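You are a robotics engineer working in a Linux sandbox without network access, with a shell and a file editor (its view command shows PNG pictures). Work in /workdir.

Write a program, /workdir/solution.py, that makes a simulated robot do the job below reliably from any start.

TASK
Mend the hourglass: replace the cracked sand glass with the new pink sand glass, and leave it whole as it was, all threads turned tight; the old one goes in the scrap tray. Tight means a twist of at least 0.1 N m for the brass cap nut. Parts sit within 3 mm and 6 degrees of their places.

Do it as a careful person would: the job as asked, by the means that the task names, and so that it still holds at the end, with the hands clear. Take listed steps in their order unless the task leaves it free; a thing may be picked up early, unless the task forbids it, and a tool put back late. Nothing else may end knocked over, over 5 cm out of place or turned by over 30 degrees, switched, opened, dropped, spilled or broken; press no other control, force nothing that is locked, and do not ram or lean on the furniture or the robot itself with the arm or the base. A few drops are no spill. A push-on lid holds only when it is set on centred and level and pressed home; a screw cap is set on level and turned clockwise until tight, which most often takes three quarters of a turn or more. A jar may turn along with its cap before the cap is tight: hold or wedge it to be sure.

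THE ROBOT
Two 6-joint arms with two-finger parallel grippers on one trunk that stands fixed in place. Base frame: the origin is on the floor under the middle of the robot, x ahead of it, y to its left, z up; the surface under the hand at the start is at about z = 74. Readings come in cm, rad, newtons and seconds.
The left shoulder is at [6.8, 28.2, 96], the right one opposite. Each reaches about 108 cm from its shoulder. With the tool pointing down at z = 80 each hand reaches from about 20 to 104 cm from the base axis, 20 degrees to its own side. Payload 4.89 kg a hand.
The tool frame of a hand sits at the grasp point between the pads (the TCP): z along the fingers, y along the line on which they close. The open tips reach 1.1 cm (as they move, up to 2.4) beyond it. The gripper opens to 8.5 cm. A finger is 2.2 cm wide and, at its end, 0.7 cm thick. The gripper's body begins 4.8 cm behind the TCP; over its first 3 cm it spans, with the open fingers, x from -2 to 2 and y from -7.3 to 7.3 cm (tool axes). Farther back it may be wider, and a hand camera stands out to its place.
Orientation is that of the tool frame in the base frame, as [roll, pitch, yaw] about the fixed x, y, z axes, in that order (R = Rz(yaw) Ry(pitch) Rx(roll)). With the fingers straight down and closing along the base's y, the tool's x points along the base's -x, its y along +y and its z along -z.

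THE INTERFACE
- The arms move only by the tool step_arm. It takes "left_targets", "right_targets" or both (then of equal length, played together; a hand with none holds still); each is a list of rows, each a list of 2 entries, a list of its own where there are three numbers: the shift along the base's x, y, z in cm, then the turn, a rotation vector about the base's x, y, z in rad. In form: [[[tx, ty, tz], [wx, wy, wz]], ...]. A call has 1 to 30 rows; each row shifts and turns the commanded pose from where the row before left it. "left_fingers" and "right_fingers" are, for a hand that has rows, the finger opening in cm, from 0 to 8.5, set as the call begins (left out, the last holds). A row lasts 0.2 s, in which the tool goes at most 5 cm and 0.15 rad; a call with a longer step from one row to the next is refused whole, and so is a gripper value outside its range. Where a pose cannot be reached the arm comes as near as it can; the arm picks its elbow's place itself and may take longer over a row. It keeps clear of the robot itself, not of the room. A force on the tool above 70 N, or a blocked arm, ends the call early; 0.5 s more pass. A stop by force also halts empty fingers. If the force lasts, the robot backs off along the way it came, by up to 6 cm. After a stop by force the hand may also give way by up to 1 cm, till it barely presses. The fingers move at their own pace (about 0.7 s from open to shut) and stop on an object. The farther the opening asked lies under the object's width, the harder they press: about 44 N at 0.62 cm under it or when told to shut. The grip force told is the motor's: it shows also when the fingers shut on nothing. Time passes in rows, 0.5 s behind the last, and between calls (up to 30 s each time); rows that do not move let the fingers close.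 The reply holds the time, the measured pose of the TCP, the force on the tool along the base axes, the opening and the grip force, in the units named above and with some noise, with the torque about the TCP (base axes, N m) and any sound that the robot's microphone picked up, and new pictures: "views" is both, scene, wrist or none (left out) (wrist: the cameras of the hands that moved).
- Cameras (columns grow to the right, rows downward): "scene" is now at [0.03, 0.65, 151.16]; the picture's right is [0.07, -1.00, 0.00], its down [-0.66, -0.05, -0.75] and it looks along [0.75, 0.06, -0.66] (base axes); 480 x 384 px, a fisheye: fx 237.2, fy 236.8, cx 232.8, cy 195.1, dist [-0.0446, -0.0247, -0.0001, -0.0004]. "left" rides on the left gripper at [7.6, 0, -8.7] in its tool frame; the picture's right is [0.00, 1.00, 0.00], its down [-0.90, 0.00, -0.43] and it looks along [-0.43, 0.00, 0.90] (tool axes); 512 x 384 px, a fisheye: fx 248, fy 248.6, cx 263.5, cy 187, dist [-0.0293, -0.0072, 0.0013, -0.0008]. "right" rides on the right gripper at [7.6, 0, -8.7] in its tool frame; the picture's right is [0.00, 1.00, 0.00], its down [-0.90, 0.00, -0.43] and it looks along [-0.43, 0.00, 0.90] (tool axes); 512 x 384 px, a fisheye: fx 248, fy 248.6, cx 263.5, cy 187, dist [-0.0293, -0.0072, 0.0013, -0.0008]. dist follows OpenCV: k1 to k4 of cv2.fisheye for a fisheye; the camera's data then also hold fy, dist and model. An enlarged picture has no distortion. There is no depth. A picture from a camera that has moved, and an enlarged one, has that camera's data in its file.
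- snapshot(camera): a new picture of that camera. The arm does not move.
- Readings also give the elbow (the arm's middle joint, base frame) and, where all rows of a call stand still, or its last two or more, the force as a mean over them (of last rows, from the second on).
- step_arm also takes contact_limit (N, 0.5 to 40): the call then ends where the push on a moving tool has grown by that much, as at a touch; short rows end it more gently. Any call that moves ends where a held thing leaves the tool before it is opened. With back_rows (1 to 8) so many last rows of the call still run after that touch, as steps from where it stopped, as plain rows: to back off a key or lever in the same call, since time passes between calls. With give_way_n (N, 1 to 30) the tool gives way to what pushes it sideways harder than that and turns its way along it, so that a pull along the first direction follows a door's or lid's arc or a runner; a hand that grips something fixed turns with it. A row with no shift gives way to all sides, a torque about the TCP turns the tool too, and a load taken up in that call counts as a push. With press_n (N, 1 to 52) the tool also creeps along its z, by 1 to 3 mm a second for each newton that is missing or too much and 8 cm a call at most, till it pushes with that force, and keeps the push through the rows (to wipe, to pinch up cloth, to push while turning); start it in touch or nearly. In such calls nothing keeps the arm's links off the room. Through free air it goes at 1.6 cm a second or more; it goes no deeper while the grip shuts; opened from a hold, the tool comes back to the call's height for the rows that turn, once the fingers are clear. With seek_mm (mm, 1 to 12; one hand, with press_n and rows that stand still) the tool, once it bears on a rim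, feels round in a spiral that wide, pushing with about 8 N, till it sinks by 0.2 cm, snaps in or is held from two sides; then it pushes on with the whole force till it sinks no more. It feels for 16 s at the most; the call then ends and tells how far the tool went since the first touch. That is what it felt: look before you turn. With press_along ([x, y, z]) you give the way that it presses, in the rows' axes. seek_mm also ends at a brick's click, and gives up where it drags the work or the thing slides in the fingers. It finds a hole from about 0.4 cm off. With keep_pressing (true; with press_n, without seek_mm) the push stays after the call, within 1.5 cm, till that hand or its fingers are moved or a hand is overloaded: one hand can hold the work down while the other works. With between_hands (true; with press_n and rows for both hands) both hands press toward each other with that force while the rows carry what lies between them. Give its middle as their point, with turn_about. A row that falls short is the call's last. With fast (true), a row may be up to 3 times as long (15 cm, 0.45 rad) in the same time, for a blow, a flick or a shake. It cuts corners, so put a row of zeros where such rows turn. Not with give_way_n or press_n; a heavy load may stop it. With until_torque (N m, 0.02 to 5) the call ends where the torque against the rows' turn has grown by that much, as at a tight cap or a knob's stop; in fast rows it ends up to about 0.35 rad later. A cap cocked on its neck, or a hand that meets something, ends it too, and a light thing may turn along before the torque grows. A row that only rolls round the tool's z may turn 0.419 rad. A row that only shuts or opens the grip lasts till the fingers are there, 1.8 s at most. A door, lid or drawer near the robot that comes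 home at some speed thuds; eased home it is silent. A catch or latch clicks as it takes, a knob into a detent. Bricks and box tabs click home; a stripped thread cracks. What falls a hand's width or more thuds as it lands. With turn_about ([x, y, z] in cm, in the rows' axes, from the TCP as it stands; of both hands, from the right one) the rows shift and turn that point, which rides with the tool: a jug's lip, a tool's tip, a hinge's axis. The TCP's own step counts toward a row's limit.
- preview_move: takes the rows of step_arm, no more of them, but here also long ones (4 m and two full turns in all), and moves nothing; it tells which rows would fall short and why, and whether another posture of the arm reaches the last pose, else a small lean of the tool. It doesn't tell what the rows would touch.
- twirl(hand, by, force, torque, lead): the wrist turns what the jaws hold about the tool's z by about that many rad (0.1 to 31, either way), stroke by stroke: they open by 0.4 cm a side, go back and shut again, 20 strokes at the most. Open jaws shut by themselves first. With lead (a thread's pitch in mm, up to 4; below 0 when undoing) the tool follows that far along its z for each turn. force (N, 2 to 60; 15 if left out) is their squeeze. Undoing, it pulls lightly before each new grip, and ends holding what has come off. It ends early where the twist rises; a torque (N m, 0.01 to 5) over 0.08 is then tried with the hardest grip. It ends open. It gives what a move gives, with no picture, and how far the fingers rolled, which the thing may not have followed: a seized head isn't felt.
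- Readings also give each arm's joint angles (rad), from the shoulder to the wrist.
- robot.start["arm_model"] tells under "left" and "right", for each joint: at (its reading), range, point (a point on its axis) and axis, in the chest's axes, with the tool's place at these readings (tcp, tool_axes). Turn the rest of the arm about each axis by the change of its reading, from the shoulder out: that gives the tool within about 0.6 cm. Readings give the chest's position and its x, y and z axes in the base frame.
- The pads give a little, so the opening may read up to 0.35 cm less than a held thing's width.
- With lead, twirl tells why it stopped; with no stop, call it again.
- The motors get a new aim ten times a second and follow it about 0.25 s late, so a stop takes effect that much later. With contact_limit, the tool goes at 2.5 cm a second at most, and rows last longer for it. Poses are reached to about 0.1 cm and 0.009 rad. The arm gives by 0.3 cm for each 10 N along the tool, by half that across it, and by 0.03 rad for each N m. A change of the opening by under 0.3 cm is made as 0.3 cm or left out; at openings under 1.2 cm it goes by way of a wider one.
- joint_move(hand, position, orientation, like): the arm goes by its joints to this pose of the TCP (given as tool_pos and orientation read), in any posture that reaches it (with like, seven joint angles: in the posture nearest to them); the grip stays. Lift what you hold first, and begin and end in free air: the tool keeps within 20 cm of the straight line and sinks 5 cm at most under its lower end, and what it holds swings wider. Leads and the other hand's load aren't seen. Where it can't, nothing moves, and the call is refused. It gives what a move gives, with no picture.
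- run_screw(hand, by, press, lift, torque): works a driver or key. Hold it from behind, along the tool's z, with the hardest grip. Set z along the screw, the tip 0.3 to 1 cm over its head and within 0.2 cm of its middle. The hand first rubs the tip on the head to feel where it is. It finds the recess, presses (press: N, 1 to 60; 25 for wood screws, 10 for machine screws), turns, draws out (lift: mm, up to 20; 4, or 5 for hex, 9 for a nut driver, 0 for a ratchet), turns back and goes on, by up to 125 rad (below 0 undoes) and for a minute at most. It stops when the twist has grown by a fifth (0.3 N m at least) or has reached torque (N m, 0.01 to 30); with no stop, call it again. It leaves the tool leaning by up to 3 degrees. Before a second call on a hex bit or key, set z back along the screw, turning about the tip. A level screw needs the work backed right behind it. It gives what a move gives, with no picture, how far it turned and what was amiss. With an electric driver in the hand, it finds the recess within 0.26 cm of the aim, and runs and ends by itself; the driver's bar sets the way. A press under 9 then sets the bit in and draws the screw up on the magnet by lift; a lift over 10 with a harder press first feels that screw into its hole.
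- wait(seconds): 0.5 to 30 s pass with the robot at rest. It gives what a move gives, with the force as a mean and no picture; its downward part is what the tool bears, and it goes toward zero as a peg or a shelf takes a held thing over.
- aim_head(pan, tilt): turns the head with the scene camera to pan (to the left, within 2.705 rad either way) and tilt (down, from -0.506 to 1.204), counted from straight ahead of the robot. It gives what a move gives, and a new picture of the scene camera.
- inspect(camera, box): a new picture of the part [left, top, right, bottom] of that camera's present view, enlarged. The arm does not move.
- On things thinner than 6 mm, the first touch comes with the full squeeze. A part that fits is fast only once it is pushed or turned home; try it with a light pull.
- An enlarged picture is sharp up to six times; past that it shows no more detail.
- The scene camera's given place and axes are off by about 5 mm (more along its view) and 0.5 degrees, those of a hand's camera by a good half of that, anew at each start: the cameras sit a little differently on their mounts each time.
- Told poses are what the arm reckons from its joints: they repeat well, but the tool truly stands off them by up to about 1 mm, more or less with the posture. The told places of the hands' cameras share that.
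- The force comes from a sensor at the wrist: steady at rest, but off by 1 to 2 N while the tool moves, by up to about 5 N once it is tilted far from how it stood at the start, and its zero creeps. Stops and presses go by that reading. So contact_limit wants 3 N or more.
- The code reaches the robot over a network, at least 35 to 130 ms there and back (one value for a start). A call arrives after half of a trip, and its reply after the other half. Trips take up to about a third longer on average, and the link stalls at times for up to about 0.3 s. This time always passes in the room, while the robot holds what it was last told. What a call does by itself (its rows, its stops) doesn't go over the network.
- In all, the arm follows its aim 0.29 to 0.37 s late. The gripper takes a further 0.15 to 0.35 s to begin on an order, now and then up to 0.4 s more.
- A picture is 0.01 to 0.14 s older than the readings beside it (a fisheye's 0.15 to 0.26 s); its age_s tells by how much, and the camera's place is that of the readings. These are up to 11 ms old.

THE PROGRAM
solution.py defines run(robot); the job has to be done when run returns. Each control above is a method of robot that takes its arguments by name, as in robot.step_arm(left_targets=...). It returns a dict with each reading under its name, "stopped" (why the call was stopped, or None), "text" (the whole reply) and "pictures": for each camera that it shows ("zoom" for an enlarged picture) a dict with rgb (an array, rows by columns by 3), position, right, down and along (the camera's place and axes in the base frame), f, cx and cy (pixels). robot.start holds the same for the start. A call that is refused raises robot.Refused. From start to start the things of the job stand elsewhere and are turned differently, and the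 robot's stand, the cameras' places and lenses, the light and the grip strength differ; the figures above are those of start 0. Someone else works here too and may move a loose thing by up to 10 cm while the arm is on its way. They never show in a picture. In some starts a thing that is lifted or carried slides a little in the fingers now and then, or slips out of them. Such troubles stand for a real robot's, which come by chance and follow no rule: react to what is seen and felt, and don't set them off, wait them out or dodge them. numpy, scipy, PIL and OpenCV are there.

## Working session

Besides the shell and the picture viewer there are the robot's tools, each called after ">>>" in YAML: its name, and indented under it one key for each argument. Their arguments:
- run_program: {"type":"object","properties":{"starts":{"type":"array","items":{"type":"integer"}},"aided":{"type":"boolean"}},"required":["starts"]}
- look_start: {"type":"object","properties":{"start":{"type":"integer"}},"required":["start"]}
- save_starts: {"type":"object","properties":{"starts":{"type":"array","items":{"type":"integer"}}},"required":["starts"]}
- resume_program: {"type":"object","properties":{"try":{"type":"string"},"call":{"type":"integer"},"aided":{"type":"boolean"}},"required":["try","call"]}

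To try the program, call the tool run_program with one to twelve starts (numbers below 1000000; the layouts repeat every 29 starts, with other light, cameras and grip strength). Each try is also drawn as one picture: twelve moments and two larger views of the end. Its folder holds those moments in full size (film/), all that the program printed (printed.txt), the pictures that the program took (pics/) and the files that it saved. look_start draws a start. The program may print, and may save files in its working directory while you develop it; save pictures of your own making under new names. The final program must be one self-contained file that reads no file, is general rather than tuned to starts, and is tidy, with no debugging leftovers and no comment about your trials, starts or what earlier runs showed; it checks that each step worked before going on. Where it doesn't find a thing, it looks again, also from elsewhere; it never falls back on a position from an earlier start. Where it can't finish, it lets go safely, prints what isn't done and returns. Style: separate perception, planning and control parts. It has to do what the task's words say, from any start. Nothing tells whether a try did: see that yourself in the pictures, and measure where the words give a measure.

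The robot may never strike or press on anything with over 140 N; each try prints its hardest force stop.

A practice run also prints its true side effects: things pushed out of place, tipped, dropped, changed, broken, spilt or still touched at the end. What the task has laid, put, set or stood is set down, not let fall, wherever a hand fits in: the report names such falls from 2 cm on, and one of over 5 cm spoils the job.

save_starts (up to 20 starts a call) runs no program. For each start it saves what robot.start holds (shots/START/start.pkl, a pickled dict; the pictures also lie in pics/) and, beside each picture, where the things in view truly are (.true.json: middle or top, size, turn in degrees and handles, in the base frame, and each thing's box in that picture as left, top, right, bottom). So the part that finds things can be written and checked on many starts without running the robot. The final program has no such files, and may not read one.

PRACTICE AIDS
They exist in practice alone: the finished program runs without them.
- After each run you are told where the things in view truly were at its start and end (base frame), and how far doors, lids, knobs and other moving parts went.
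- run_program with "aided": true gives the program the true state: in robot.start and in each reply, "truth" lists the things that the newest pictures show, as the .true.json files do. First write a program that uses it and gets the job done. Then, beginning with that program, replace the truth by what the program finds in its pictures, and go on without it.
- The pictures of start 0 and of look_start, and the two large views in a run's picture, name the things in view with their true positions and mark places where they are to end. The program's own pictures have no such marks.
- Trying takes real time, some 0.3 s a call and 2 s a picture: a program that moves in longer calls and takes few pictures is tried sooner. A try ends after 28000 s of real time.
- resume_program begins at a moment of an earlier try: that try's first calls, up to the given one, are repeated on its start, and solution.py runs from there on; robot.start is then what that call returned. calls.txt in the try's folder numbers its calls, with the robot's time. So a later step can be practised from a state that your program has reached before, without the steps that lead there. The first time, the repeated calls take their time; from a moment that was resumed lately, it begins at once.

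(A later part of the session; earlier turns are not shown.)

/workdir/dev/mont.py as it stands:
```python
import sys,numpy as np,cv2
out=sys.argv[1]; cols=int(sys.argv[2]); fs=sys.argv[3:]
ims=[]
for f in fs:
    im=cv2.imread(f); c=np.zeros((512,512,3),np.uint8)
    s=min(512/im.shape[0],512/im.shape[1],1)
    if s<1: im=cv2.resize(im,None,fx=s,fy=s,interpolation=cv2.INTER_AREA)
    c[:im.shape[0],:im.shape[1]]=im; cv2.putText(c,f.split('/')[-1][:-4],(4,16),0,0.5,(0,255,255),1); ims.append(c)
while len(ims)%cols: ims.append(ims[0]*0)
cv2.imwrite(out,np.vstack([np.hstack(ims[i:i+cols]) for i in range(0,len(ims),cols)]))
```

```bash
cd /workdir && cat src/g_skills.py
```

```text
# ---------------------------------------------------------------------------
# Control: skills that join looking, planning and moving
# ---------------------------------------------------------------------------

TABLE_MIDDLE = np.array([76.0, 0.0, 74.0])      # roughly: where to look first
TABLE_RADIUS = 42.0
REST = {"left": Pose(np.array([46.0, 38.0, 110.0]), FINGERS_DOWN),
        "right": Pose(np.array([46.0, -38.0, 110.0]), FINGERS_DOWN)}
FREE_HEIGHT = 25.0      # over the table: there the empty hand passes over everything
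EASY_REACH = 78.0       # from an arm's root: there the hand stands upright with room to spare
MOUNT_DOUBT = np.array([0.3, 0.3, 0.3, 0.006, 0.006, 0.006])
FEELERS = [np.zeros(3), np.zeros(3), *circle(np.zeros(3), 0.09, 4)]


class Workshop:
    def __init__(self, robot):
        self.link = Link(robot)
        self.head, self.left, self.right = Head(self.link), Hand(self.link, "left"), Hand(self.link, "right")
        self.scene = Scene(TABLE_MIDDLE[2])
        self.bad_spots = []

    # Moving about

    def cross(self, hand, goal, fingers=None):
        """Up, and across to a pose over the goal: high with an empty hand, no higher than needed with a part."""
        points, floor = hand_hull(max(hand.opening, fingers or 0)), self.scene.table_level + FREE_HEIGHT
        heavy = hand.part is self.scene.frame
        if hand.part:
            carried = hand.part.hull(hand.hold)
            points, fingers = np.vstack([points, carried]), None
            floor = self.scene.board_level + (0.9 if heavy else 4.5) + goal.place[2] - goal.out(carried)[:, 2].min()
        if span(goal.place - hand.pose.place) < 3:
            floor = 0.0
        first, last = crossing(points, hand.pose, goal, floor, self.scene.obstacles(1.5))
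        pace, climb = 2.0 if hand.part else 4.0, first.place[2] - hand.pose.place[2]
        if climb > 0.3:
            within = hand.drawn_in(first)
            if span(within.place - first.place) > 0:
                hand.rise(min(climb, 5.0), pace)
            hand.go(within, pace)
        if hand.go(hand.drawn_in(last), 0.7 if heavy else pace, fingers, touch=8 * heavy):
            raise Trouble("the hourglass met something on its way")

    def travel(self, hand, goal, fingers=None):
        if goal is not REST[hand.name]:
            self.make_way_for(hand)
        if abs(hand.roll - turn_between(hand.pose.axes, goal.axes)[2]) > 2.9:
            self.cross(hand, Pose(hand.pose.place, turned(UP * hand.roll) @ hand.pose.axes))
        self.cross(hand, goal, fingers)
        for pose in (goal.shifted(UP * min(hand.pose.place[2] - goal.place[2], 5.0)), goal):
            if np.linalg.norm(pose.place - hand.pose.place) > 0.4 and hand.go(pose, 1.0, touch=6):
                raise Trouble("something is in the hand's way")

    def withdraw(self, hand):
        if np.linalg.norm(hand.pose.place - REST[hand.name].place) > 1:
            self.travel(hand, REST[hand.name])

    def make_way_for(self, hand):
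        self.withdraw(self.right if hand is self.left else self.left)

    # Looking

    def view_round(self, hand, part, points):
        """A view of these points that knows what may hide the part."""
        view = hand.look(points)
        if part.state == HELD:
            return view
        view.blockers = [(other.shape, other.pose) for other in self.scene.standing(part)
                         if other is not self.scene.frame or part.state == STANDING]
        if hand.part:
            solid = [Lathe("held", lathe.profile[1:-1], lathe.at) for lathe in hand.part.round_pieces]
            view.blockers.append((solid, view.tool @ hand.hold))
        return view

    def view_of(self, hand, part, margin=0.6):
        return self.view_round(hand, part, np.vstack([circle(point, margin, 4) for point in part.hull(part.pose)]))

    def measure(self, hand, part):
        """Updates the pose of a standing part from where the hand is now. Returns whether it was there."""
        view, levels = self.view_of(hand, part), self.scene.levels(part.pose.place)
        fit = track(view, part)
        if not fit or fit.score < 0.45:
            where = (view, part, part.pose.place, 4.0, levels, self.scene.places(part))
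            fit, leaning = best_of([fit, spot(*where)], part), spot(*where, LOOSE)
            if leaning and leaning.score > (fit.score + 0.1 if fit else 0.42):
                part.pose = leaning.pose
                return True
        if fit:
            part.stand_at(fit.pose, levels)
        return fit is not None

    def search(self, hand, part):
        """Looks for a part that is not where it was: with the hand's camera from several sides, then with the head."""
        scene = self.scene
        last = at_height(part.pose.place, scene.table_level)
        scene.note(part, STANDING)
        for side in (0.0, 0.9, -0.9, 2.0, -2.0) if not hand.part or hand.part in scene.nuts else ():
            yaw = hand.outward(last) + side
            self.travel(hand, hand.drawn_in(Pose(last + UP * 36 - 9 * heading(yaw), pointing(yaw))), OPEN)
            view = self.view_round(hand, part, circle(last, 24.0))
            fit = spot(view, part, last, 14.0, scene.levels(), scene.places(part))
            if fit:
                break
        else:
            self.withdraw(hand)
            fit = spot(self.head.look(TABLE_MIDDLE, TABLE_RADIUS), part, last, 30.0, scene.levels(), scene.places(part))
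        if not fit:
            scene.note(part, ASTRAY)
            raise Trouble(f"the {part.name} is nowhere to be seen")
        part.stand_at(fit.pose, scene.levels(fit.pose.place))

    def find(self, hand, part, vantage, fingers=None):
        """Brings the hand to vantage(pose of the part) and measures the standing part from there."""
        self.make_way_for(hand)
        if part.state == ASTRAY:
            self.search(hand, part)
        for _ in range(4):
            self.travel(hand, vantage(part.pose), fingers)
            before = part.pose.place
            if not self.measure(hand, part):
                self.search(hand, part)
            elif span(part.pose.place - before) < 1.5:
                return
        raise Trouble(f"the {part.name} cannot be made out")

    def look_at_frame(self, hand):
        def vantage(frame):
            choices = (pointing(hand.outward(frame.place), lean) for lean in np.arange(0, 0.7, 0.1))
            return hand.first_in_reach(Pose(frame.out(UP * STUD_TOP) - 7.0 * axes[:, 2], axes) for axes in choices)

        self.find(hand, self.scene.frame, vantage, OPEN)

    def look_for_tray(self):
        """With the head, past the withdrawn hands."""
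        for hand in (self.left, self.right):
            self.withdraw(hand)
        seen = spot_tray(self.head.look(self.scene.tray.place, 26.0), self.scene.tray.place, 26.0)
        if not seen:
            raise Trouble("the tray is nowhere to be seen")
        return seen

    def calibrate(self, hand):
        """Learns how the hand's camera really sits, from views all round the frame."""
        frame = self.scene.frame
        self.look_at_frame(hand)
        views = []
        for roll in (-2.1, 2.1, 0.0):
            hand.wind(roll)
            views.append(self.view_of(hand, frame, 1.5))
        hand.go(hand.drawn_in(hand.pose.shifted(6.0 * (UP - heading(hand.outward(frame.pose.place))))))
        views.append(self.view_of(hand, frame, 1.5))
        if not calibrate(views, frame, MOUNT_DOUBT):
            raise Trouble(f"the views of the {hand.name} camera do not agree")
        hand.calibrated = True

    def check_hold(self, hand):
        """Measures how the held part sits in the fingers."""
        part = hand.part
        part.pose = hand.pose @ hand.hold
        view = self.view_of(hand, part, 1.2)
        fit = fit_loose(view, part, view.tool @ Pose(UP * GRIPS[part.name].beyond))
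        if not fit:
            raise Trouble(f"the {part.name} cannot be made out in the fingers")
        part.pose, hand.hold = fit.pose, view.tool.inverse() @ fit.pose

    # Taking

    def close_on(self, hand, part, hardest=False):
        hand.set_fingers(0.0 if hardest else GRIPS[part.name].shut)
        if not hand.is_gripping(part):
            raise Trouble(f"the fingers missed the {part.name}")

    def note_taken(self, hand, part):
        hand.part, hand.hold = part, hand.pose.inverse() @ part.pose
        self.scene.note(part, HELD)

    def take(self, hand, part, axes):
        """Goes down over a part and shuts the fingers on it."""
        goal = grasp(part, axes)
        over = goal.shifted(UP * min(hand.pose.place[2] - goal.place[2], 4.5))
        if hand.go(over, 1.0, GRIPS[part.name].open, touch=5) or hand.go(goal, 0.5, touch=4):
            if hand.pose.place[2] > goal.place[2] + 0.5:
                raise Trouble(f"the fingers came down on the {part.name}")
            goal = goal.shifted(UP * (hand.pose.place[2] + 0.2 - goal.place[2]))
        hand.settle(goal)
        self.close_on(hand, part)
        self.note_taken(hand, part)

    def fetch(self, hand, part, bound_for=None):
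        """Lifts a loose part, in a grasp that also reaches the place that it is bound for."""
        if hand.part is part:
            return self.check_hold(hand)
        grip = GRIPS[part.name]

        def vantage(pose):
            choices = grasp_choices(part, pose, hand.outward(pose.place), self.scene.obstacles(0.3, part))
            onward = np.zeros(3) if bound_for is None else bound_for - pose.place
            return hand.first_in_reach(goal.shifted(UP * grip.stand_off) for goal in choices
                                       if bound_for is None or hand.reaches(goal.shifted(onward + UP * 4.0), 2.5))

        self.find(hand, part, vantage, grip.open)
        self.take(hand, part, hand.pose.axes)
        hand.rise(0.9 + max(self.scene.board_level - part.pose.place[2] - part.foot, 0.0), 0.4)
        self.check_hold(hand)

    def mend_hold(self, hand):
        """Takes the held part anew from a free spot if it sits too badly in the fingers to go into the frame."""
        part = hand.part
        if not is_fit_for_frame(part, hand.hold):
            self.park(hand, part.pose.place)
            self.fetch(hand, part)

    def is_in_frame(self, hand, part):
        """Whether the plate or a glass is seen on or about its seat. If so, its pose is updated."""
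        scene, last = self.scene, part.pose
        if part.state in (STANDING, HELD):
            return False
        if part.state == MOUNTED:
            self.look_at_frame(hand)
            last = scene.seat(part)
        part.pose = seat = scene.seat(part)
        if part.state == MOUNTED and part is scene.plate:
            return True
        self.travel(hand, Pose(scene.frame.pose.place + [-3.0, 0.0, 25.8], FINGERS_DOWN), OPEN)
        view = self.view_of(hand, part, 1.5)
        fit = track(view, part)
        if fit and fit.score > 0.4:
            part.stand_at(fit.pose)
            return True
        part.pose = seat.shifted(UP * 1.2)
        fit = fit_loose(view, part, Pose(seat.place))
        part.pose = fit.pose if fit else last
        if not fit:
            scene.note(part, ASTRAY)
        return fit is not None

    def take_out(self, hand, part):
        """Lifts the plate or a glass clear of the studs, or fetches it if it is no longer in the frame."""
        if not self.is_in_frame(hand, part):
            return self.fetch(hand, part)
        frame = self.scene.frame.pose
        axes = axes_in_frame(part, frame, hand.outward(frame.place))
        self.travel(hand, Pose(at_height(grasp(part, axes).place, frame.place[2] + 22.5), axes), GRIPS[part.name].open)
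        self.take(hand, part, axes)
        if hand.rise(frame.place[2] + STUD_TOP + 1.0 - part.pose.place[2] - part.foot, 0.5, touch=6):
            raise Trouble(f"the {part.name} does not come out")
        self.check_hold(hand)

    # Setting down

    def lower(self, hand, goal):
        """Lowers the held part onto the goal until it bears. Returns how far over the goal it does."""
        for _ in range(3):
            before = hand.pose.place[2]
            if not hand.go(goal.shifted(UP * -0.6), 0.12, touch=5 if hand.part is self.scene.frame else 3):
                return -0.6
            if hand.pose.place[2] < goal.place[2] + 0.25 or hand.pose.place[2] > before - 0.15:
                break
        return hand.pose.place[2] - goal.place[2]

    def let_go(self, hand, state, clear=5.0):
        part, hand.part = hand.part, None
        part.pose = hand.pose @ hand.hold
        self.scene.note(part, state)
        hand.set_fingers(GRIPS[part.name].open)
        hand.rise(clear)

    def set_down(self, hand, place, axes, yaw=None):
        """Stands the held part with its foot at a place, lets go and makes sure that it stands."""
        part = hand.part
        origin = place - UP * part.foot
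        for _ in range(3):
            self.travel(hand, setting(hand.hold, origin + UP * 1.2, axes, yaw))
            self.check_hold(hand)
            goal = setting(hand.hold, origin, axes, yaw)
            hand.go(goal.shifted(UP * 0.8), 0.5, touch=6)
            if abs(self.lower(hand, goal)) < 0.5:
                break
        else:
            self.bad_spots.append((place, 5.0))
            raise Trouble(f"the {part.name} found no footing")
        self.let_go(hand, STANDING, GRIPS[part.name].stand_off)
        part.stand_at(part.pose, [place[2]])
        if not self.measure(hand, part):
            self.scene.note(part, ASTRAY)
            raise Trouble(f"the {part.name} does not stand where it was set")

    def parking(self, hand, wish):
        """A place on the bare table where the hand can come at its part again, and the tool axes for it."""
        scene, part = self.scene, hand.part
        taken = [(other.pose.place, other.radius + (13.0 if other.heights[1] > 5 else part.radius + 4.5))
                 for other in scene.standing()]
        place = free_spot(scene.table, wish, part.radius + 2.5, taken + self.bad_spots, [(hand.root, EASY_REACH)])
        return at_height(place, scene.table_level), pointing(hand.outward(place), GRIPS[part.name].lean)

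    def park(self, hand, wish):
        self.set_down(hand, *self.parking(hand, wish))

    def insert(self, hand, rest, lead_in, clear, aside=0.0):
        """Brings the held part over the frame and lowers it until it bears, at the height rest over its seat.

        It is looked at from the height clear, with the hand aside if the part would hide the frame,
        and goes straight down from the height lead_in.
        """
        scene, part = self.scene, hand.part

        def over(frame, height):
            seat = scene.seat(part, frame)
            return setting(hand.hold, seat.place + UP * height, axes_in_frame(part, frame, hand.outward(frame.place)),
                           None if part.is_round else seat.yaw)

        for feeler in FEELERS:
            self.find(hand, scene.frame, lambda frame: over(frame, clear).shifted(
                aside * heading(hand.outward(frame.place))))
            if aside:
                self.travel(hand, over(scene.frame.pose, clear))
            self.check_hold(hand)
            if not is_fit_for_frame(part, hand.hold):
                raise Trouble(f"the {part.name} has slid in the fingers")
            above, goal = (over(scene.frame.pose, height).shifted(feeler) for height in (lead_in, rest))
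            hand.go(over(scene.frame.pose, clear), 0.5)
            if not hand.go(above, 0.5, touch=4):
                hand.settle(above, hand.hold.place, 0.05)
                if abs(self.lower(hand, goal)) < 0.25:
                    return
            hand.rise(over(scene.frame.pose, clear).place[2] - hand.pose.place[2], 0.5, touch=8)
        raise Trouble(f"the {part.name} does not go into its place")
```

```bash
cd /workdir && cat src/h_job.py; cat dev/spy.py
```

```text
# ---------------------------------------------------------------------------
# The job
# ---------------------------------------------------------------------------

NUT_OPEN = GRIPS["cap nut"].open
AXIS_DOUBT = np.array([0.1, 0.1, 0.0, 0.0, 0.0, 0.0])
STROKE = 5.6            # of the wrist, between two grips
PRESS = 0.46            # the arm gives this much under about 8 N
TIGHT = 0.18            # N m: well over what is asked
TIGHT_ENOUGH = 0.13
ATTEMPTS = 6


class Mending(Workshop):
    """The steps of the job. Each starts from what is known of the scene, so that it can be tried again."""

    def __init__(self, robot):
        super().__init__(robot)
        self.work_place = self.home = self.carrier = None

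    # Before and after

    def survey(self):
        scene = self.scene
        for hand in (self.left, self.right):
            hand.go(REST[hand.name], 4.0, OPEN)
        for shift in ([0, 0, 0], [8, 0, 0], [5, 15, 0], [5, -15, 0]):
            centre = at_height(TABLE_MIDDLE + shift, scene.board_level)
            view = self.head.look(centre, TABLE_RADIUS)
            fits = {part: spot(view, part, centre, 32.0, [scene.board_level]) for part in scene.standing()}
            scene.tray = spot_tray(view, centre, TABLE_RADIUS)
            if all(fits.values()) and scene.tray:
                break
        else:
            raise Trouble("the hourglass, the pink glass and the tray are not all to be seen")
        for part, fit in fits.items():
            part.stand_at(fit.pose, [scene.board_level])
        scene.table = bare_table(view, TABLE_MIDDLE, TABLE_RADIUS)
        self.carrier = min(self.left, self.right, key=lambda hand: span(scene.frame.pose.place - hand.root))

    def choose_work_place(self):
        """A bare spot near the hourglass in easy reach of both arms, whose height a fingertip then feels."""
        scene, hand = self.scene, self.left
        place = free_spot(scene.table, scene.frame.pose.place, scene.frame.radius + 3.5,
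                          [(part.pose.place, 18.0) for part in scene.standing()] + self.bad_spots,
                          [(self.left.root, EASY_REACH), (self.right.root, EASY_REACH)])
        over = Pose(place + UP * (FINGER_REACH + 2.0), FINGERS_DOWN)
        self.travel(hand, over, 1.5)
        if not hand.go(over.shifted(UP * -4.0), 0.14, touch=4):
            self.bad_spots.append((place, 5.0))
            raise Trouble("the table is not where it should be")
        scene.set_table_level(hand.pose.place[2] - FINGER_REACH)
        self.work_place = at_height(place, scene.table_level)
        hand.rise(3.0)

    def bring_hourglass_near(self):
        """Where it stands, no arm can come down upright on all three nuts."""
        hand, frame = self.carrier, self.scene.frame
        if not hand.calibrated:
            self.calibrate(hand)
            self.home = frame.pose
        self.fetch(hand, frame)
        self.set_down(hand, self.work_place, hand.pose.axes)

    def put_hourglass_back(self):
        hand, scene = self.carrier, self.scene
        if not hand.part:
            scene.tray = self.look_for_tray()
        place = clear_of(self.home.place, scene.tray.place, span(TRAY_SIZE) / 2 + scene.frame.radius + 0.5)
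        self.fetch(hand, scene.frame, place)
        self.set_down(hand, place, hand.pose.axes, self.home.yaw)

    # The nuts

    def look_at_nut(self, nut):
        """From over its stud. Returns how high the nut is over its seat, or None if it is not there."""
        hand, scene, last = self.left, self.scene, nut.pose
        self.find(hand, scene.frame, lambda frame: grasp(nut, FINGERS_DOWN, scene.seat(nut, frame)).shifted(UP * 4.0),
                  NUT_OPEN)
        nut.pose = seat = scene.seat(nut)
        raised = nut_height(self.view_of(hand, nut, 1.0), nut, seat)
        if raised is None:
            nut.pose = last if nut.state == ASTRAY else seat
        else:
            nut.pose = seat.shifted(UP * (raised if raised > 0.1 else 0.0))
        scene.note(nut, ASTRAY if raised is None else MOUNTED)
        return raised

    def come_onto_nut(self, nut, roll):
        """Goes down round a nut on its stud, with the wrist wound to a roll. Returns whether it is there."""
        hand = self.left
        if nut.state in (STANDING, HELD) or self.look_at_nut(nut) is None:
            return False
        hand.wind(roll)
        if hand.go(grasp(nut, levelled(hand.pose.axes)), 0.5, touch=4):
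            raise Trouble("the fingers came down on the nut")
        return True

    def regrip(self, nut, roll):
        """Opens the fingers, winds the wrist to a roll and moves onto the nut, which drags the frame along a little."""
        hand = self.left
        if hand.opening < NUT_OPEN - 0.3:
            hand.set_fingers(NUT_OPEN)
        if abs(roll - hand.roll) > 0.05:
            hand.wind(roll)
        view = self.view_of(hand, nut)
        fit = track(view, nut) or spot(view, nut, nut.pose.place, 0.8, [nut.pose.place[2]])
        if not fit:
            raise Trouble("the nut is not between the fingers")
        frame = self.scene.frame
        frame.pose = frame.pose.shifted(at_height(fit.pose.place - self.scene.seat(nut).place, 0.0))
        nut.stand_at(fit.pose)
        hand.settle(grasp(nut, levelled(hand.pose.axes)))

    def stroke(self, nut, angle, **options):
        """Turns the gripped nut clockwise, following its thread. Returns whether the twist rose."""
        start = self.left.roll
        stopped = self.left.swing(angle, -PITCH * angle / TURN, **options)
        nut.pose = nut.pose.shifted(-UP * PITCH * (self.left.roll - start) / TURN)
        return stopped

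    def turns_home(self, nut):
        """The angle that is left between a nut and its seat."""
        return (nut.pose.place[2] - self.scene.seat(nut).place[2]) / PITCH * TURN

    def unscrew(self, nut):
        """With the fingers round a nut, undoes it until it yields to a light pull."""
        hand = self.left
        views = [self.view_of(hand, nut)]
        hand.wind(STROKE / 2)
        calibrate(views + [self.view_of(hand, nut)], nut, AXIS_DOUBT)
        for count in range(12):
            self.regrip(nut, STROKE / 2)
            if count == 0:
                self.close_on(hand, nut, hardest=True)
                self.stroke(nut, -0.6, pace=0.1)
            self.close_on(hand, nut)
            self.stroke(nut, -STROKE / 2 - hand.roll)
            if self.turns_home(nut) > THREAD / PITCH * TURN:
                nut.pose = Pose(at_height(nut.pose.place, self.scene.seat(nut).place[2] + THREAD))
                start = hand.pose
                if not hand.rise(0.5, 0.05, touch=3):
                    nut.pose = nut.pose.shifted(hand.pose.place - start.place)
                    break
        else:
            raise Trouble("a nut does not come off")
        self.note_taken(hand, nut)
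        hand.rise(1.6, 0.5)
        hand.wind(0.0)
        self.check_hold(hand)

    def take_nut_off(self, nut):
        scene = self.scene
        if self.come_onto_nut(nut, STROKE / 2 - np.pi):
            self.unscrew(nut)
        else:
            self.fetch(self.left, nut)
        self.park(self.left, scene.frame.pose.place + [7.0 * (scene.nuts.index(nut) - 1.5), 22.0, 0.0])

    def start_nut(self, nut):
        """Sets a nut on its stud and gives it half a turn."""
        hand = self.left
        self.fetch(hand, nut)
        self.mend_hold(hand)
        self.insert(hand, THREAD, THREAD + 0.7, 4.0)
        nut.pose = Pose(at_height((hand.pose @ hand.hold).place, self.scene.seat(nut).place[2] + THREAD))
        hand.rise(-0.08)
        self.stroke(nut, STROKE / 2 - hand.roll, about=nut.pose.place)
        hand.part = None
        self.scene.note(nut, MOUNTED)
        hand.set_fingers(NUT_OPEN)
        hand.settle(grasp(nut, levelled(hand.pose.axes)))

    def tighten(self, nut):
        """Turns a nut in small steps while the twist rises. Returns whether it is tight.

        The hand presses down, so that the frame does not turn along on the table.
        """
        hand = self.left
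        self.regrip(nut, -1.5)
        hand.rise(PRESS / 2)
        idle = np.mean([hand.felt_twist() for _ in range(3)])
        self.close_on(hand, nut, hardest=True)
        hand.rise(-PRESS)
        twists, best, since_best = [0.0, 0.0], 0.0, 0
        while best < TIGHT and since_best < 8:
            hand.swing(0.035)
            twists.append(hand.twist - idle)
            level = np.mean(twists[-3:])
            since_best = 0 if level > best + 0.005 else since_best + 1
            best = max(best, level)
        hand.set_fingers(NUT_OPEN)
        return best > TIGHT_ENOUGH

    def put_nut_on(self, nut):
        hand = self.left
        if not self.come_onto_nut(nut, -STROKE / 2):
            self.start_nut(nut)
        for _ in range(14):
            self.regrip(nut, -STROKE / 2)
            self.close_on(hand, nut)
            left = max(self.turns_home(nut), 0.0)
            stopped = self.stroke(nut, min(left + 1.0, STROKE), pace=0.15 if left < STROKE + 1.5 else 0.41,
                                  until_torque=0.06)
            nut.pose = nut.pose.shifted(UP * max(-self.turns_home(nut), 0.0) * PITCH / TURN)
            if (stopped or left + 1.0 < STROKE) and self.tighten(nut):
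                break
        else:
            raise Trouble("a nut does not get tight")
        hand.rise(4.0)
        raised = self.look_at_nut(nut)
        if raised is None or raised > 0.22:
            self.take_nut_off(nut)
            raise Trouble("a nut has not come down on the plate")

    # The plate

    def take_plate_off(self):
        self.take_out(self.left, self.scene.plate)
        self.park(self.left, self.scene.frame.pose.place + [-4.0, -20.0, 0.0])

    def put_plate_on(self):
        hand, plate = self.left, self.scene.plate
        self.take_out(hand, plate)
        self.mend_hold(hand)
        self.insert(hand, 0.0, 2.4, 3.8, aside=8.0)
        self.let_go(hand, MOUNTED)
        self.look_at_frame(hand)

    # The glasses

    def scrap_old_glass(self):
        hand, scene, glass = self.right, self.scene, self.scene.old_glass
        if not hand.part:
            self.calibrate(hand)
        self.take_out(hand, glass)
        for _ in range(3):
            before = scene.tray.place
            axes = pointing(hand.outward(before), GLASS_GRIP.lean)
            vantage = setting(hand.hold, before + UP * 13.0 - 9.0 * heading(hand.outward(before)), axes)
            self.travel(hand, hand.drawn_in(vantage))
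            scene.tray = spot_tray(hand.look(circle(before, 20.0)), before, 24.0) or self.look_for_tray()
            if span(scene.tray.place - before) < 3.0:
                break
        goal = hand.first_in_reach(setting(hand.hold, place, axes) for place in tray_spots(scene.tray, hand.root))
        self.set_down(hand, (goal @ hand.hold).place, axes)
        scene.tray = self.look_for_tray()
        if not scene.in_tray(glass.pose.place):
            raise Trouble("the cracked glass is not in the tray")

    def put_new_glass_in(self):
        hand, glass = self.left, self.scene.new_glass
        self.take_out(hand, glass)
        self.mend_hold(hand)
        self.insert(hand, 0.0, 1.3, STUD_TOP - GLASS_SEAT + 1.2)
        self.let_go(hand, MOUNTED, 10.0)
        if not self.is_in_frame(hand, glass) or np.linalg.norm(glass.pose.place - self.scene.seat(glass).place) > 0.45:
            raise Trouble("the pink glass does not sit in its ring")

    # The course of the work

    def steps(self):
        nuts = list(enumerate(self.scene.nuts, 1))
        return [("find the things", self.survey),
                ("choose a place to work", self.choose_work_place),
                ("bring the hourglass near", self.bring_hourglass_near),
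                ("check the left camera", self.calibrate, self.left),
                *((f"take nut {number} off", self.take_nut_off, nut) for number, nut in nuts),
                ("take the end plate off", self.take_plate_off),
                ("put the cracked glass in the tray", self.scrap_old_glass),
                ("put the pink glass in", self.put_new_glass_in),
                ("put the end plate on", self.put_plate_on),
                *((f"screw nut {number} tight", self.put_nut_on, nut) for number, nut in nuts),
                ("put the hourglass back", self.put_hourglass_back),
                ("clear the hands", self.clear_hands)]

    def free_fingers(self):
        """Opens fingers that carry nothing, so that they can rise from whatever is between them."""
        for hand in (self.left, self.right):
            if not hand.part and hand.opening < GLASS_GRIP.open - 0.3:
                hand.set_fingers(3.6 if hand.opening < 3.9 else GLASS_GRIP.open)

    def clear_hands(self):
        """Withdraws both hands. Whatever one still holds is first lowered onto the table, by feel alone."""
        for hand in sorted((self.left, self.right), key=lambda hand: hand.part is None):
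            if hand.part:
                place, axes = self.parking(hand, hand.pose.place)
                self.travel(hand, setting(hand.hold, place + UP * (3.0 - hand.part.foot), axes))
                hand.rise(-5.0, 0.15, touch=5)
                self.let_go(hand, STANDING)
            self.withdraw(hand)

    def attempt(self, name, step, *arguments):
        """Runs a step until it works, from a new look each time. Returns whether it did."""
        for count in range(ATTEMPTS):
            try:
                if count:
                    self.free_fingers()
                step(*arguments)
                return True
            except Trouble as trouble:
                print(f"Trouble in '{name}': {trouble}.")
        return False


def run(robot):
    job = Mending(robot)
    steps = job.steps()
    for number, step in enumerate(steps):
        if not job.attempt(*step):
            if number:
                job.attempt("let go safely", job.clear_hands)
            print(f"Not done: {', '.join(name for name, *_ in steps[number:])}.")
            return
    print("The hourglass is mended.")


# ---- dev logging (not part of the final program)
import builtins as _b, time as _t, traceback as _tb, sys as _s
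np.set_printoptions(precision=2, suppress=True, linewidth=250)
_S=dict(n=0,truth=None,t=0)
def log(*a):
    with open('log.txt','a') as f: _b.print(*a,file=f)
def print(*a):
    log('PRINT',*a); _b.print(*a)
def _tr():
    T=_S['truth'] or []
    return ' | '.join(f"{t['name'].split()[-1] if 'glass'!=t['name'].split()[-1] else t['name'].split()[0]} {t.get('centre',t.get('top'))} {t.get('yaw')} {t.get('tilt')}" for t in T)
class _Spy:
    def __init__(s,r): s._r=r; s.start=r.start; s.Refused=r.Refused
    def __getattr__(s,name):
        def call(**kw):
            rep=getattr(s._r,name)(**kw); _S['n']+=1; n=_S['n']; who=[f.name for f in _tb.extract_stack()[-8:-1] if f.name not in('call','play','run','attempt','st','ch','_run','w')][-3:]
            if rep.get('truth'): _S['truth']=rep['truth']
            if name=='step_arm':
                h='left' if 'left_targets' in kw else 'right'; R=Rotation.from_euler('xyz',rep[h+'_orientation']).as_matrix(); _S['t']=rep['time_s']
                extra=[l for l in rep['text'].split('\n') if l.strip() and not l.startswith(('left_','right_','time_s','chest','head pan','left joints allow','right joints allow','stopped in','stops so far'))]
                log(f"[{n}] {'.'.join(who)} {h[0]} t={rep['time_s']} p={rep[h+'_tool_pos']} tilt={np.round(R[:2,2]*1000)} q6={rep[h+'_joint angles'][6]} F={rep[h+'_contact_force']} Mz={rep[h+'_moment'][2]} w={rep[h+'_grip_width']} g={rep[h+'_grip_force']}",('STOP '+rep['stopped'][:150]) if rep['stopped'] else '',('EXTRA '+str(extra)) if extra else '')
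            elif name=='inspect':
                log(f"[{n}] {'.'.join(who)} ZOOM {kw}")
                if rep.get('truth'): log('   T',_tr())
            elif name=='preview_move' and 'short' in rep['text']: log(f"[{n}] preview",rep['text'][:60])
            return rep
        return call
_fit=fit_shape
def fit_shape(views,shape,pose,*a,**k):
    f=_fit(views,shape,pose,*a,**k); v=views[0]
    log(f"   FIT {shape[0].name} {f.pose.place} yaw {np.degrees(f.pose.yaw):.1f} tilt {np.degrees(f.pose.tilt):.1f} d={f.pose.place-pose.place} s={f.score:.2f} err={np.round(v.mount_error+f.mount_change,4).tolist() if len(views)>1 else ''} w={v.opening}",' '.join(f'{k}:{x:.2f}' for k,x in sorted(f.support.items())))
    return f
_attempt=Mending.attempt
def w(self,name,step,*a):
    def st(*a):
        log('== STEP',name,_S['t'])
        try: return step(*a)
        except Trouble: log('TB',' < '.join(f.name for f in _tb.extract_tb(_s.exc_info()[2])[::-1])); raise
    return _attempt(self,name,st,*a)
Mending.attempt=w
_nh=nut_height
def nut_height(*a):
    r=_nh(*a); log('   NUTHEIGHT',r); return r
_ch=Workshop.check_hold
def ch(self,hand):
    b=hand.hold; _ch(self,hand); a=hand.hold; p=UP*GRIPS[hand.part.name].height
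    log('   HOLD',hand.part.name,'shift',a.out(p)-b.out(p),'turn',np.degrees(turn_between(b.axes,a.axes)),'at',a.out(p))
Workshop.check_hold=ch
_run=run
def run(robot): _run(_Spy(robot)); log('END',_S['t'],_t.process_time())
```

```bash
cd /workdir && ls runs | tail -20; cat dev/around.sh dev/lg.sh; grep -n "STEP\|PRINT\|TB" runs/021_start10/log.txt | head -50
```

```text
014_start6
014_start7
015_start1
016_start1
017_start1
017_start6
018_start1
018_start2
018_start6
018_start7
019_start1
020_start1
021_start10
021_start11
021_start6
021_start7
021_start8
021_start9
022_start9
023_start9
#!/bin/bash
# around.sh run pattern before after [width] [nth]
n=$(grep -n "$2" runs/$1/log.txt | sed -n "${6:-1}p" | cut -d: -f1)
sed -n "$((n-$3)),$((n+$4))p" runs/$1/log.txt | grep -v ZOOM | sed 's/stopped in row/row/; s/the force on the tool changed.*/TOUCH/; s/the torque grew.*/TORQUE/; s/ err= / /; s/, /,/g; s/  */ /g; s/| pink[^|]*//; s/| cracked.*//' | cut -c1-${5:-190}
#!/bin/bash
# lg.sh run from to [width]
awk -v a="$2" -v b="$3" '/^\[/{n=substr($1,2)+0} n>=a && n<=b' runs/$1/log.txt | sed 's/stopped in row/row/; s/the force on the tool changed.*/TOUCH/; s/the torque grew.*/TORQUE/; s/view_of.look.enlarge //; s/ err= / /; s/, /,/g; s/  */ /g' | cut -c1-${4:-200}
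1:== STEP find the things 0
12:== STEP choose a place to work 3.4
18:== STEP bring the hourglass near 29.9
87:== STEP check the left camera 103.6
118:== STEP take nut 1 off 120.5
227:== STEP take nut 2 off 275.0
337:== STEP take nut 3 off 415.2
449:== STEP take the end plate off 552.5
488:== STEP put the cracked glass in the tray 599.6
564:== STEP put the pink glass in 698.2
612:== STEP put the end plate on 755.2
652:== STEP screw nut 1 tight 805.4
789:== STEP screw nut 2 tight 997.6
965:== STEP screw nut 3 tight 1230.0
1009:TB regrip < put_nut_on < st
1010:PRINT Trouble in 'screw nut 3 tight': the nut is not between the fingers.
1012:== STEP screw nut 3 tight 1283.7
1040:TB first_in_reach < vantage < find < fetch < start_nut < put_nut_on < st
1041:PRINT Trouble in 'screw nut 3 tight': a place is out of the left arm's reach.
1042:== STEP screw nut 3 tight 1300.7
1043:TB first_in_reach < vantage < find < fetch < start_nut < put_nut_on < st
1044:PRINT Trouble in 'screw nut 3 tight': a place is out of the left arm's reach.
1045:== STEP screw nut 3 tight 1300.7
1046:TB first_in_reach < vantage < find < fetch < start_nut < put_nut_on < st
1047:PRINT Trouble in 'screw nut 3 tight': a place is out of the left arm's reach.
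1048:== STEP screw nut 3 tight 1300.7
1049:TB first_in_reach < vantage < find < fetch < start_nut < put_nut_on < st
1050:PRINT Trouble in 'screw nut 3 tight': a place is out of the left arm's reach.
1051:== STEP screw nut 3 tight 1300.7
1052:TB first_in_reach < vantage < find < fetch < start_nut < put_nut_on < st
1053:PRINT Trouble in 'screw nut 3 tight': a place is out of the left arm's reach.
1054:== STEP let go safely 1300.7
1056:PRINT Not done: screw nut 3 tight, put the hourglass back, clear the hands.
```

```bash
cd /workdir && sed -n 965,1041p runs/021_start10/log.txt | sed 's/stopped in row/row/; s/the force on the tool changed.*/TOUCH/; s/the torque grew.*/TORQUE/; s/ err= / /; s/, /,/g; s/  */ /g; s/| pink[^|]*//; s/| cracked.*//' | cut -c1-300
```

```text
== STEP screw nut 3 tight 1230.0
[753] travel.cross.go l t=1232.8 p=[68.48,9.91,99.0] tilt=[-2. -2.] q6=0.284 F=[0.7,0.2,-0.3] Mz=0.02 w=3.19 g=0.0 
[754] travel.cross.go l t=1234.7 p=[72.09,26.0,99.01] tilt=[-3. -3.] q6=-0.199 F=[-0.3,-0.2,0.3] Mz=0.03 w=3.19 g=0.0 
[755] find.travel.go l t=1240.5 p=[72.06,25.99,86.3] tilt=[-2. -0.] q6=-0.197 F=[0.2,0.1,0.2] Mz=0.04 w=3.16 g=0.1 
[756] find.travel.go l t=1243.4 p=[72.11,26.05,81.23] tilt=[3. 5.] q6=-0.197 F=[-0.4,0.6,0.1] Mz=0.05 w=3.16 g=0.0 
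[758] view_round.look.enlarge ZOOM {'camera': 'left','box': [218,148,308,238]}
 T frame [69.1,5.3,82.5] -112.0 0 | plate [69.2,5.3,90.0] -112.0 0 | nut [73.4,3.5,91.2] 130.0 0 | nut [68.4,10.0,91.2] 141.0 0 | nut [72.0,26.1,75.0] -164.0 0 
 FIT nut [72.07 26.02 74. ] yaw -149.4 tilt 0.0 d=[-0.01 -0. 0. ] s=0.72 w=3.16 nut:0.72
[759] fetch.take.go l t=1245.8 p=[72.01,26.07,81.25] tilt=[3. 5.] q6=-0.197 F=[0.1,0.4,0.0] Mz=0.05 w=3.16 g=0.1 
[760] fetch.take.go l t=1248.4 p=[72.12,25.95,76.75] tilt=[3. 5.] q6=-0.195 F=[0.4,0.4,0.4] Mz=0.05 w=3.16 g=0.0 
[761] take.settle.go l t=1249.4 p=[72.12,25.95,76.76] tilt=[3. 5.] q6=-0.195 F=[0.1,0.5,0.4] Mz=0.05 w=3.16 g=0.1 
[762] take.settle.go l t=1250.5 p=[72.01,26.07,76.79] tilt=[3. 5.] q6=-0.197 F=[0.4,0.9,0.4] Mz=0.04 w=3.19 g=0.1 
[763] take.settle.go l t=1251.5 p=[71.99,25.98,76.65] tilt=[3. 5.] q6=-0.195 F=[0.0,0.7,0.7] Mz=0.03 w=3.19 g=0.1 
[764] take.close_on.set_fingers l t=1252.9 p=[72.08,25.98,76.69] tilt=[3. 5.] q6=-0.195 F=[-0.4,0.4,0.9] Mz=0.03 w=2.07 g=11.3 
[765] fetch.rise.go l t=1254.7 p=[72.07,25.96,78.27] tilt=[1. 5.] q6=-0.195 F=[-0.4,-0.2,-0.7] Mz=0.02 w=2.07 g=11.5 
[767] view_round.look.enlarge ZOOM {'camera': 'left','box': [212,178,319,285]}
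 T frame [69.1,5.3,82.5] -112.0 0 | plate [69.2,5.3,90.0] -112.0 0 | nut [73.4,3.5,91.2] 130.0 0 | nut [68.4,10.0,91.2] 141.0 0 | nut [72.0,26.0,76.6] -164.0 0 
 FIT nut [72.1 25.89 75.6 ] yaw -149.4 tilt 0.3 d=[ 0.05 -0.11 0.02] s=0.74 w=2.07 nut:0.74
 FIT nut [72.1 25.89 75.6 ] yaw -149.4 tilt 0.3 d=[ 0.05 -0.11 0.02] s=0.74 w=2.07 nut:0.74
 HOLD cap nut shift [ 0.02 -0.1 0.03] turn [ 0.02 -0.28 0.09] at [ 0.04 -0.08 1.55]
[768] travel.cross.go l t=1258.7 p=[72.06,25.97,94.98] tilt=[3. 5.] q6=-0.195 F=[-0.1,-0.1,-0.4] Mz=0.02 w=2.07 g=11.1 
[769] travel.cross.go l t=1262.1 p=[65.57,2.33,96.86] tilt=[5. 4.] q6=-0.131 F=[0.0,-0.3,-0.5] Mz=0.03 w=2.07 g=11.2 
[771] view_round.look.enlarge ZOOM {'camera': 'left','box': [220,91,425,296]}
 T frame [69.1,5.3,82.5] -112.0 0 | plate [69.2,5.3,90.0] -112.0 0 | nut [73.4,3.5,91.2] 130.0 0 | nut [68.4,10.0,91.2] 141.0 0 | nut [65.5,2.4,95.2] 179.0 0 
 FIT base [69.18 5.27 74.01] yaw -20.9 tilt 0.0 d=[-0.01 0.1 0.01] s=0.52 w=2.07 base:0.82 knob:0.57 nut1:0.62 plate:0.53 post1:0.01 post2:0.20 stud2:0.19
[772] view_round.look.enlarge ZOOM {'camera': 'left','box': [214,181,315,282]}
 T frame [69.1,5.3,82.5] -112.0 0 | plate [69.2,5.3,90.0] -112.0 0 | nut [73.4,3.5,91.2] 130.0 0 | nut [68.4,10.0,91.2] 141.0 0 | nut [65.5,2.4,95.2] 179.0 0 
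 FIT nut [65.52 2.29 94.24] yaw -166.4 tilt 0.3 d=[0.01 0.01 0.08] s=0.65 w=2.07 nut:0.65
 FIT nut [65.52 2.29 94.24] yaw -166.4 tilt 0.3 d=[0.01 0.01 0.08] s=0.65 w=2.07 nut:0.65
 HOLD cap nut shift [ 0.04 -0. -0.07] turn [0.06 0.06 0.09] at [ 0.09 -0.08 1.48]
[773] start_nut.insert.go l t=1264.8 p=[65.59,2.32,96.85] tilt=[-3. 11.] q6=-0.12 F=[0.0,0.4,-0.1] Mz=0.05 w=2.07 g=11.1 
[774] start_nut.insert.go l t=1266.8 p=[65.7,2.32,94.2] tilt=[1. 6.] q6=-0.129 F=[0.3,-0.7,-0.4] Mz=0.03 w=2.07 g=11.0 
[775] insert.lower.go l t=1268.9 p=[65.68,2.31,93.67] tilt=[-1. 7.] q6=-0.129 F=[0.9,-0.7,0.5] Mz=0.05 w=2.07 g=10.7 STOP row 7 (left hand): TOUCH
[776] start_nut.rise.go l t=1269.9 p=[65.68,2.31,93.67] tilt=[1. 6.] q6=-0.129 F=[0.6,-0.6,2.1] Mz=0.05 w=2.07 g=11.3 
[777] start_nut.stroke.swing l t=1274.7 p=[65.47,2.21,93.67] tilt=[-0. -8.] q6=-2.803 F=[1.1,-0.5,3.5] Mz=0.04 w=2.07 g=11.1 
[778] put_nut_on.start_nut.set_fingers l t=1276.0 p=[65.44,2.24,93.56] tilt=[-0. -8.] q6=-2.803 F=[0.0,-0.2,0.8] Mz=0.03 w=3.19 g=0.0 
[779] start_nut.settle.go l t=1277.0 p=[65.58,2.3,93.59] tilt=[2. 1.] q6=-2.803 F=[0.1,-0.3,0.1] Mz=0.03 w=3.19 g=0.0 
[780] put_nut_on.regrip.wind l t=1280.6 p=[65.58,2.32,93.58] tilt=[1. 1.] q6=2.806 F=[0.7,0.4,0.0] Mz=0.02 w=3.19 g=0.0 
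[782] view_round.look.enlarge ZOOM {'camera': 'left','box': [221,187,311,277]}
 T frame [69.1,5.3,82.5] -112.0 0 | plate [69.2,5.4,90.0] -112.0 0 | nut [73.4,3.5,91.2] 130.0 0 | nut [68.4,10.0,91.2] 141.0 0 | nut [65.6,2.1,91.9] 25.0 10 
 FIT nut [65.65 2.03 90.75] yaw 0.0 tilt 0.0 d=[ 0.09 -0.27 -0.01] s=0.22 w=3.19 nut:0.22
 FIT nut [65.65 2.02 90.75] yaw 0.0 tilt 0.0 d=[ 0. -0.02 -0. ] s=0.22 w=3.19 nut:0.22
 FIT nut [65.6 2.11 90.76] yaw -0.0 tilt 0.0 d=[0.02 0. 0. ] s=0.25 w=3.19 nut:0.25
 FIT nut [65.65 2.02 90.75] yaw 0.0 tilt 0.0 d=[-0.07 0.05 -0. ] s=0.22 w=3.19 nut:0.22
TB regrip < put_nut_on < st
PRINT Trouble in 'screw nut 3 tight': the nut is not between the fingers.
[783] free_fingers.set_fingers l t=1283.7 p=[65.58,2.31,93.59] tilt=[1. 1.] q6=2.805 F=[0.8,0.5,0.2] Mz=0.03 w=3.61 g=0.2 
== STEP screw nut 3 tight 1283.7
[784] travel.cross.go l t=1284.8 p=[65.55,2.32,95.49] tilt=[1. 1.] q6=2.805 F=[0.1,-0.2,0.0] Mz=0.02 w=3.61 g=0.1 
[785] travel.cross.go l t=1289.2 p=[65.57,2.32,96.99] tilt=[-2. -0.] q6=0.398 F=[0.3,0.1,-0.2] Mz=0.02 w=3.19 g=0.1 
[787] view_round.look.enlarge ZOOM {'camera': 'left','box': [200,105,406,311]}
 T frame [69.1,5.3,82.5] -112.0 0 | plate [69.2,5.4,90.0] -112.0 0 | nut [73.4,3.5,91.2] 130.0 0 | nut [68.4,10.0,91.2] 141.0 0 | nut [65.6,2.1,91.9] 25.0 10 
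 FIT base [69.13 5.25 73.97] yaw -22.1 tilt 0.0 d=[-0.05 -0.02 -0.03] s=0.40 w=3.19 base:0.55 knob:0.59 nut0:0.56 nut1:0.64 nut2:0.06 plate:0.27 post2:0.39
 FIT base [69.13 5.25 73.97] yaw -22.1 tilt 0.0 d=[-0.14 -0.02 -0.03] s=0.40 w=3.19 base:0.55 knob:0.59 nut0:0.57 nut1:0.64 nut2:0.06 plate:0.27 post2:0.40
 FIT base [69. 5.02 74. ] yaw -19.4 tilt 0.0 d=[-0.01 0.02 -0. ] s=0.28 w=3.19 base:0.20 knob:0.05 nut0:0.62 nut1:0.15 nut2:0.15 plate:0.22 post1:0.16 post2:0.10
 FIT base [69.52 5.4 74. ] yaw -15.4 tilt 0.0 d=[-0.02 -0.12 -0. ] s=0.21 w=3.19 base:0.23 knob:0.23 nut0:0.07 nut1:0.20 nut2:0.27 plate:0.35 post1:0.15 post2:0.09
 FIT base [69.22 5.29 73.91] yaw -22.2 tilt 0.2 d=[-0.06 0.02 -0.09] s=0.42 w=3.19 base:0.79 knob:0.76 nut0:0.60 nut1:0.59 nut2:0.06 plate:0.35 post2:0.28
 FIT base [69.21 5.28 73.92] yaw -22.2 tilt 0.2 d=[ 0.2 0.28 -0.08] s=0.42 w=3.19 base:0.77 knob:0.76 nut0:0.60 nut1:0.60 nut2:0.06 plate:0.35 post2:0.29
 FIT base [69.18 5.28 74.13] yaw -16.9 tilt 0.8 d=[-0.36 -0.25 0.13] s=0.33 w=3.19 base:0.82 knob:0.11 nut0:0.06 nut1:0.59 nut2:0.31 plate:0.38 post1:0.10 post2:0.05
[788] view_round.look.enlarge ZOOM {'camera': 'left','box': [220,150,310,240]}
 T frame [69.1,5.3,82.5] -112.0 0 | plate [69.2,5.4,90.0] -112.0 0 | nut [73.4,3.5,91.2] 130.0 0 | nut [68.4,10.0,91.2] 141.0 0 | nut [65.6,2.1,91.9] 25.0 10 
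 FIT nut [65.42 2.36 90.24] yaw -22.1 tilt 0.0 d=[ 0. -0. 0.04] s=0.04 w=3.19 nut:0.04
 FIT nut [65.42 2.35 90.47] yaw -22.1 tilt 0.0 d=[-0. -0.01 -0.03] s=0.04 w=3.19 nut:0.04
 FIT nut [65.43 2.36 90.95] yaw -22.1 tilt 0.0 d=[ 0. -0. 0.15] s=0.05 w=3.19 nut:0.05
 NUTHEIGHT None
[789] travel.cross.go l t=1298.7 p=[65.56,2.31,99.02] tilt=[-2. -0.] q6=0.4 F=[0.3,-0.3,-1.2] Mz=0.02 w=3.19 g=0.1 
[790] travel.cross.go l t=1300.7 p=[57.92,7.31,110.0] tilt=[3. 0.] q6=-0.213 F=[0.8,-0.2,0.2] Mz=0.03 w=8.51 g=0.0 
[792] view_round.look.enlarge ZOOM {'camera': 'left','box': [141,25,387,271]}
 T frame [69.1,5.3,82.5] -112.0 0 | plate [69.2,5.4,90.0] -112.0 0 | nut [73.4,3.5,91.2] 130.0 0 | nut [68.4,10.0,91.2] 141.0 0 | nut [65.6,2.1,91.9] 25.0 10 
 FIT nut [67.91 0.5 74. ] yaw 0.0 tilt 0.0 d=[-0.02 -0.02 -0. ] s=0.52 w=8.51 nut:0.52
 FIT nut [71.46 9.69 74. ] yaw 0.0 tilt 0.0 d=[ 0.25 -0.12 0. ] s=0.54 w=8.51 nut:0.54
 FIT nut [77.03 8.22 74. ] yaw 0.0 tilt 0.0 d=[0. 0. 0.] s=0.00 w=8.51 
 FIT nut [67.6 0.66 74.7 ] yaw 0.0 tilt 0.0 d=[-0.07 -0. -0. ] s=0.45 w=8.51 nut:0.45
 FIT nut [71.05 9.79 74.7 ] yaw 0.0 tilt 0.0 d=[ 0.06 -0.02 -0. ] s=0.44 w=8.51 nut:0.44
 FIT nut [76.68 8.29 74.7 ] yaw 0.0 tilt 0.0 d=[0. 0. 0.] s=0.00 w=8.51 
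TB first_in_reach < vantage < find < fetch < start_nut < put_nut_on < st
PRINT Trouble in 'screw nut 3 tight': a place is out of the left arm's reach.
```

```bash
cd /workdir && ls runs/021_start10/pics | tail -20; cat dev/tk.py; du -sh runs; df -h . | tail -1
```

```text
803_zoom.json
803_zoom.png
804_zoom.json
804_zoom.png
811_zoom.json
811_zoom.png
821_zoom.json
821_zoom.png
825_zoom.json
825_zoom.png
826_zoom.json
826_zoom.png
836_zoom.json
836_zoom.png
841_zoom.json
841_zoom.png
842_zoom.json
842_zoom.png
846_zoom.json
846_zoom.png
import json,glob,sys,time,re
for _f in sorted(glob.glob('/workdir/src/[a-d]_*.py')): exec(open(_f).read())
np.set_printoptions(precision=3,suppress=True,linewidth=200)
MOUNT=Pose(np.array([7.6,0,-8.7]),np.array([[0,1,0],[-0.9026,0,-0.4305],[-0.4305,0,0.9026]]).T)
def load(f,err=np.zeros(6),opening=8.5,hand=True,doubt=0.04):
    c=json.load(open(f+'.json')); c['rgb']=cv2.imread(f+'.png')[...,::-1]
    return View(c,err,doubt,camera_pose(c)@MOUNT.inverse() if hand else None,opening)
def draw(v,bodies,k=2):
    im=cv2.resize(v.rgb[...,::-1].astype('u1'),None,fx=k,fy=k,interpolation=cv2.INTER_CUBIC)
    for s,p in bodies:
        t=Trace(v,s,p)
        for u in t.pixels: cv2.circle(im,tuple(int(x) for x in np.round(((u+.5)*k-.5)*8)),6,(0,255,0),-1,shift=3)
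    return im
def sup(f): return ' '.join(f'{k}:{v:.2f}' for k,v in sorted(f.support.items()))
def desc(f): return f'{f.pose.place} yaw {np.degrees(f.pose.yaw):.2f} tilt {np.degrees(f.pose.tilt):.2f} score {f.score:.2f}'
820M	runs
/dev/vda        252G  2.3G   79G   3% /
```

```bash
cd /workdir && ls runs/021_start10/pics | grep png | tail -14; sed -n 1,3p runs/021_start10/calls.txt; grep -n "inspect" runs/021_start10/calls.txt | tail -12 | cut -c1-150
```

```text
744_zoom.png
752_zoom.png
774_zoom.png
781_zoom.png
803_zoom.png
804_zoom.png
811_zoom.png
821_zoom.png
825_zoom.png
826_zoom.png
836_zoom.png
841_zoom.png
842_zoom.png
846_zoom.png
1 1.6 s step_arm
2 3.4 s step_arm
3 4.9 s aim_head
721:721 1198.0 s inspect
728:728 1206.0 s inspect
750:750 1231.2 s inspect
751:751 1231.5 s inspect
758:758 1244.7 s inspect
767:767 1256.0 s inspect
771:771 1263.5 s inspect
772:772 1263.8 s inspect
782:782 1281.9 s inspect
787:787 1290.5 s inspect
788:788 1297.6 s inspect
792:792 1302.0 s inspect
```

```bash
cd /workdir && P=runs/021_start10/pics; python dev/mont.py /tmp/m.png 3 $P/825_zoom.png $P/826_zoom.png $P/836_zoom.png $P/841_zoom.png $P/842_zoom.png $P/846_zoom.png
```

```text
(no output)
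```

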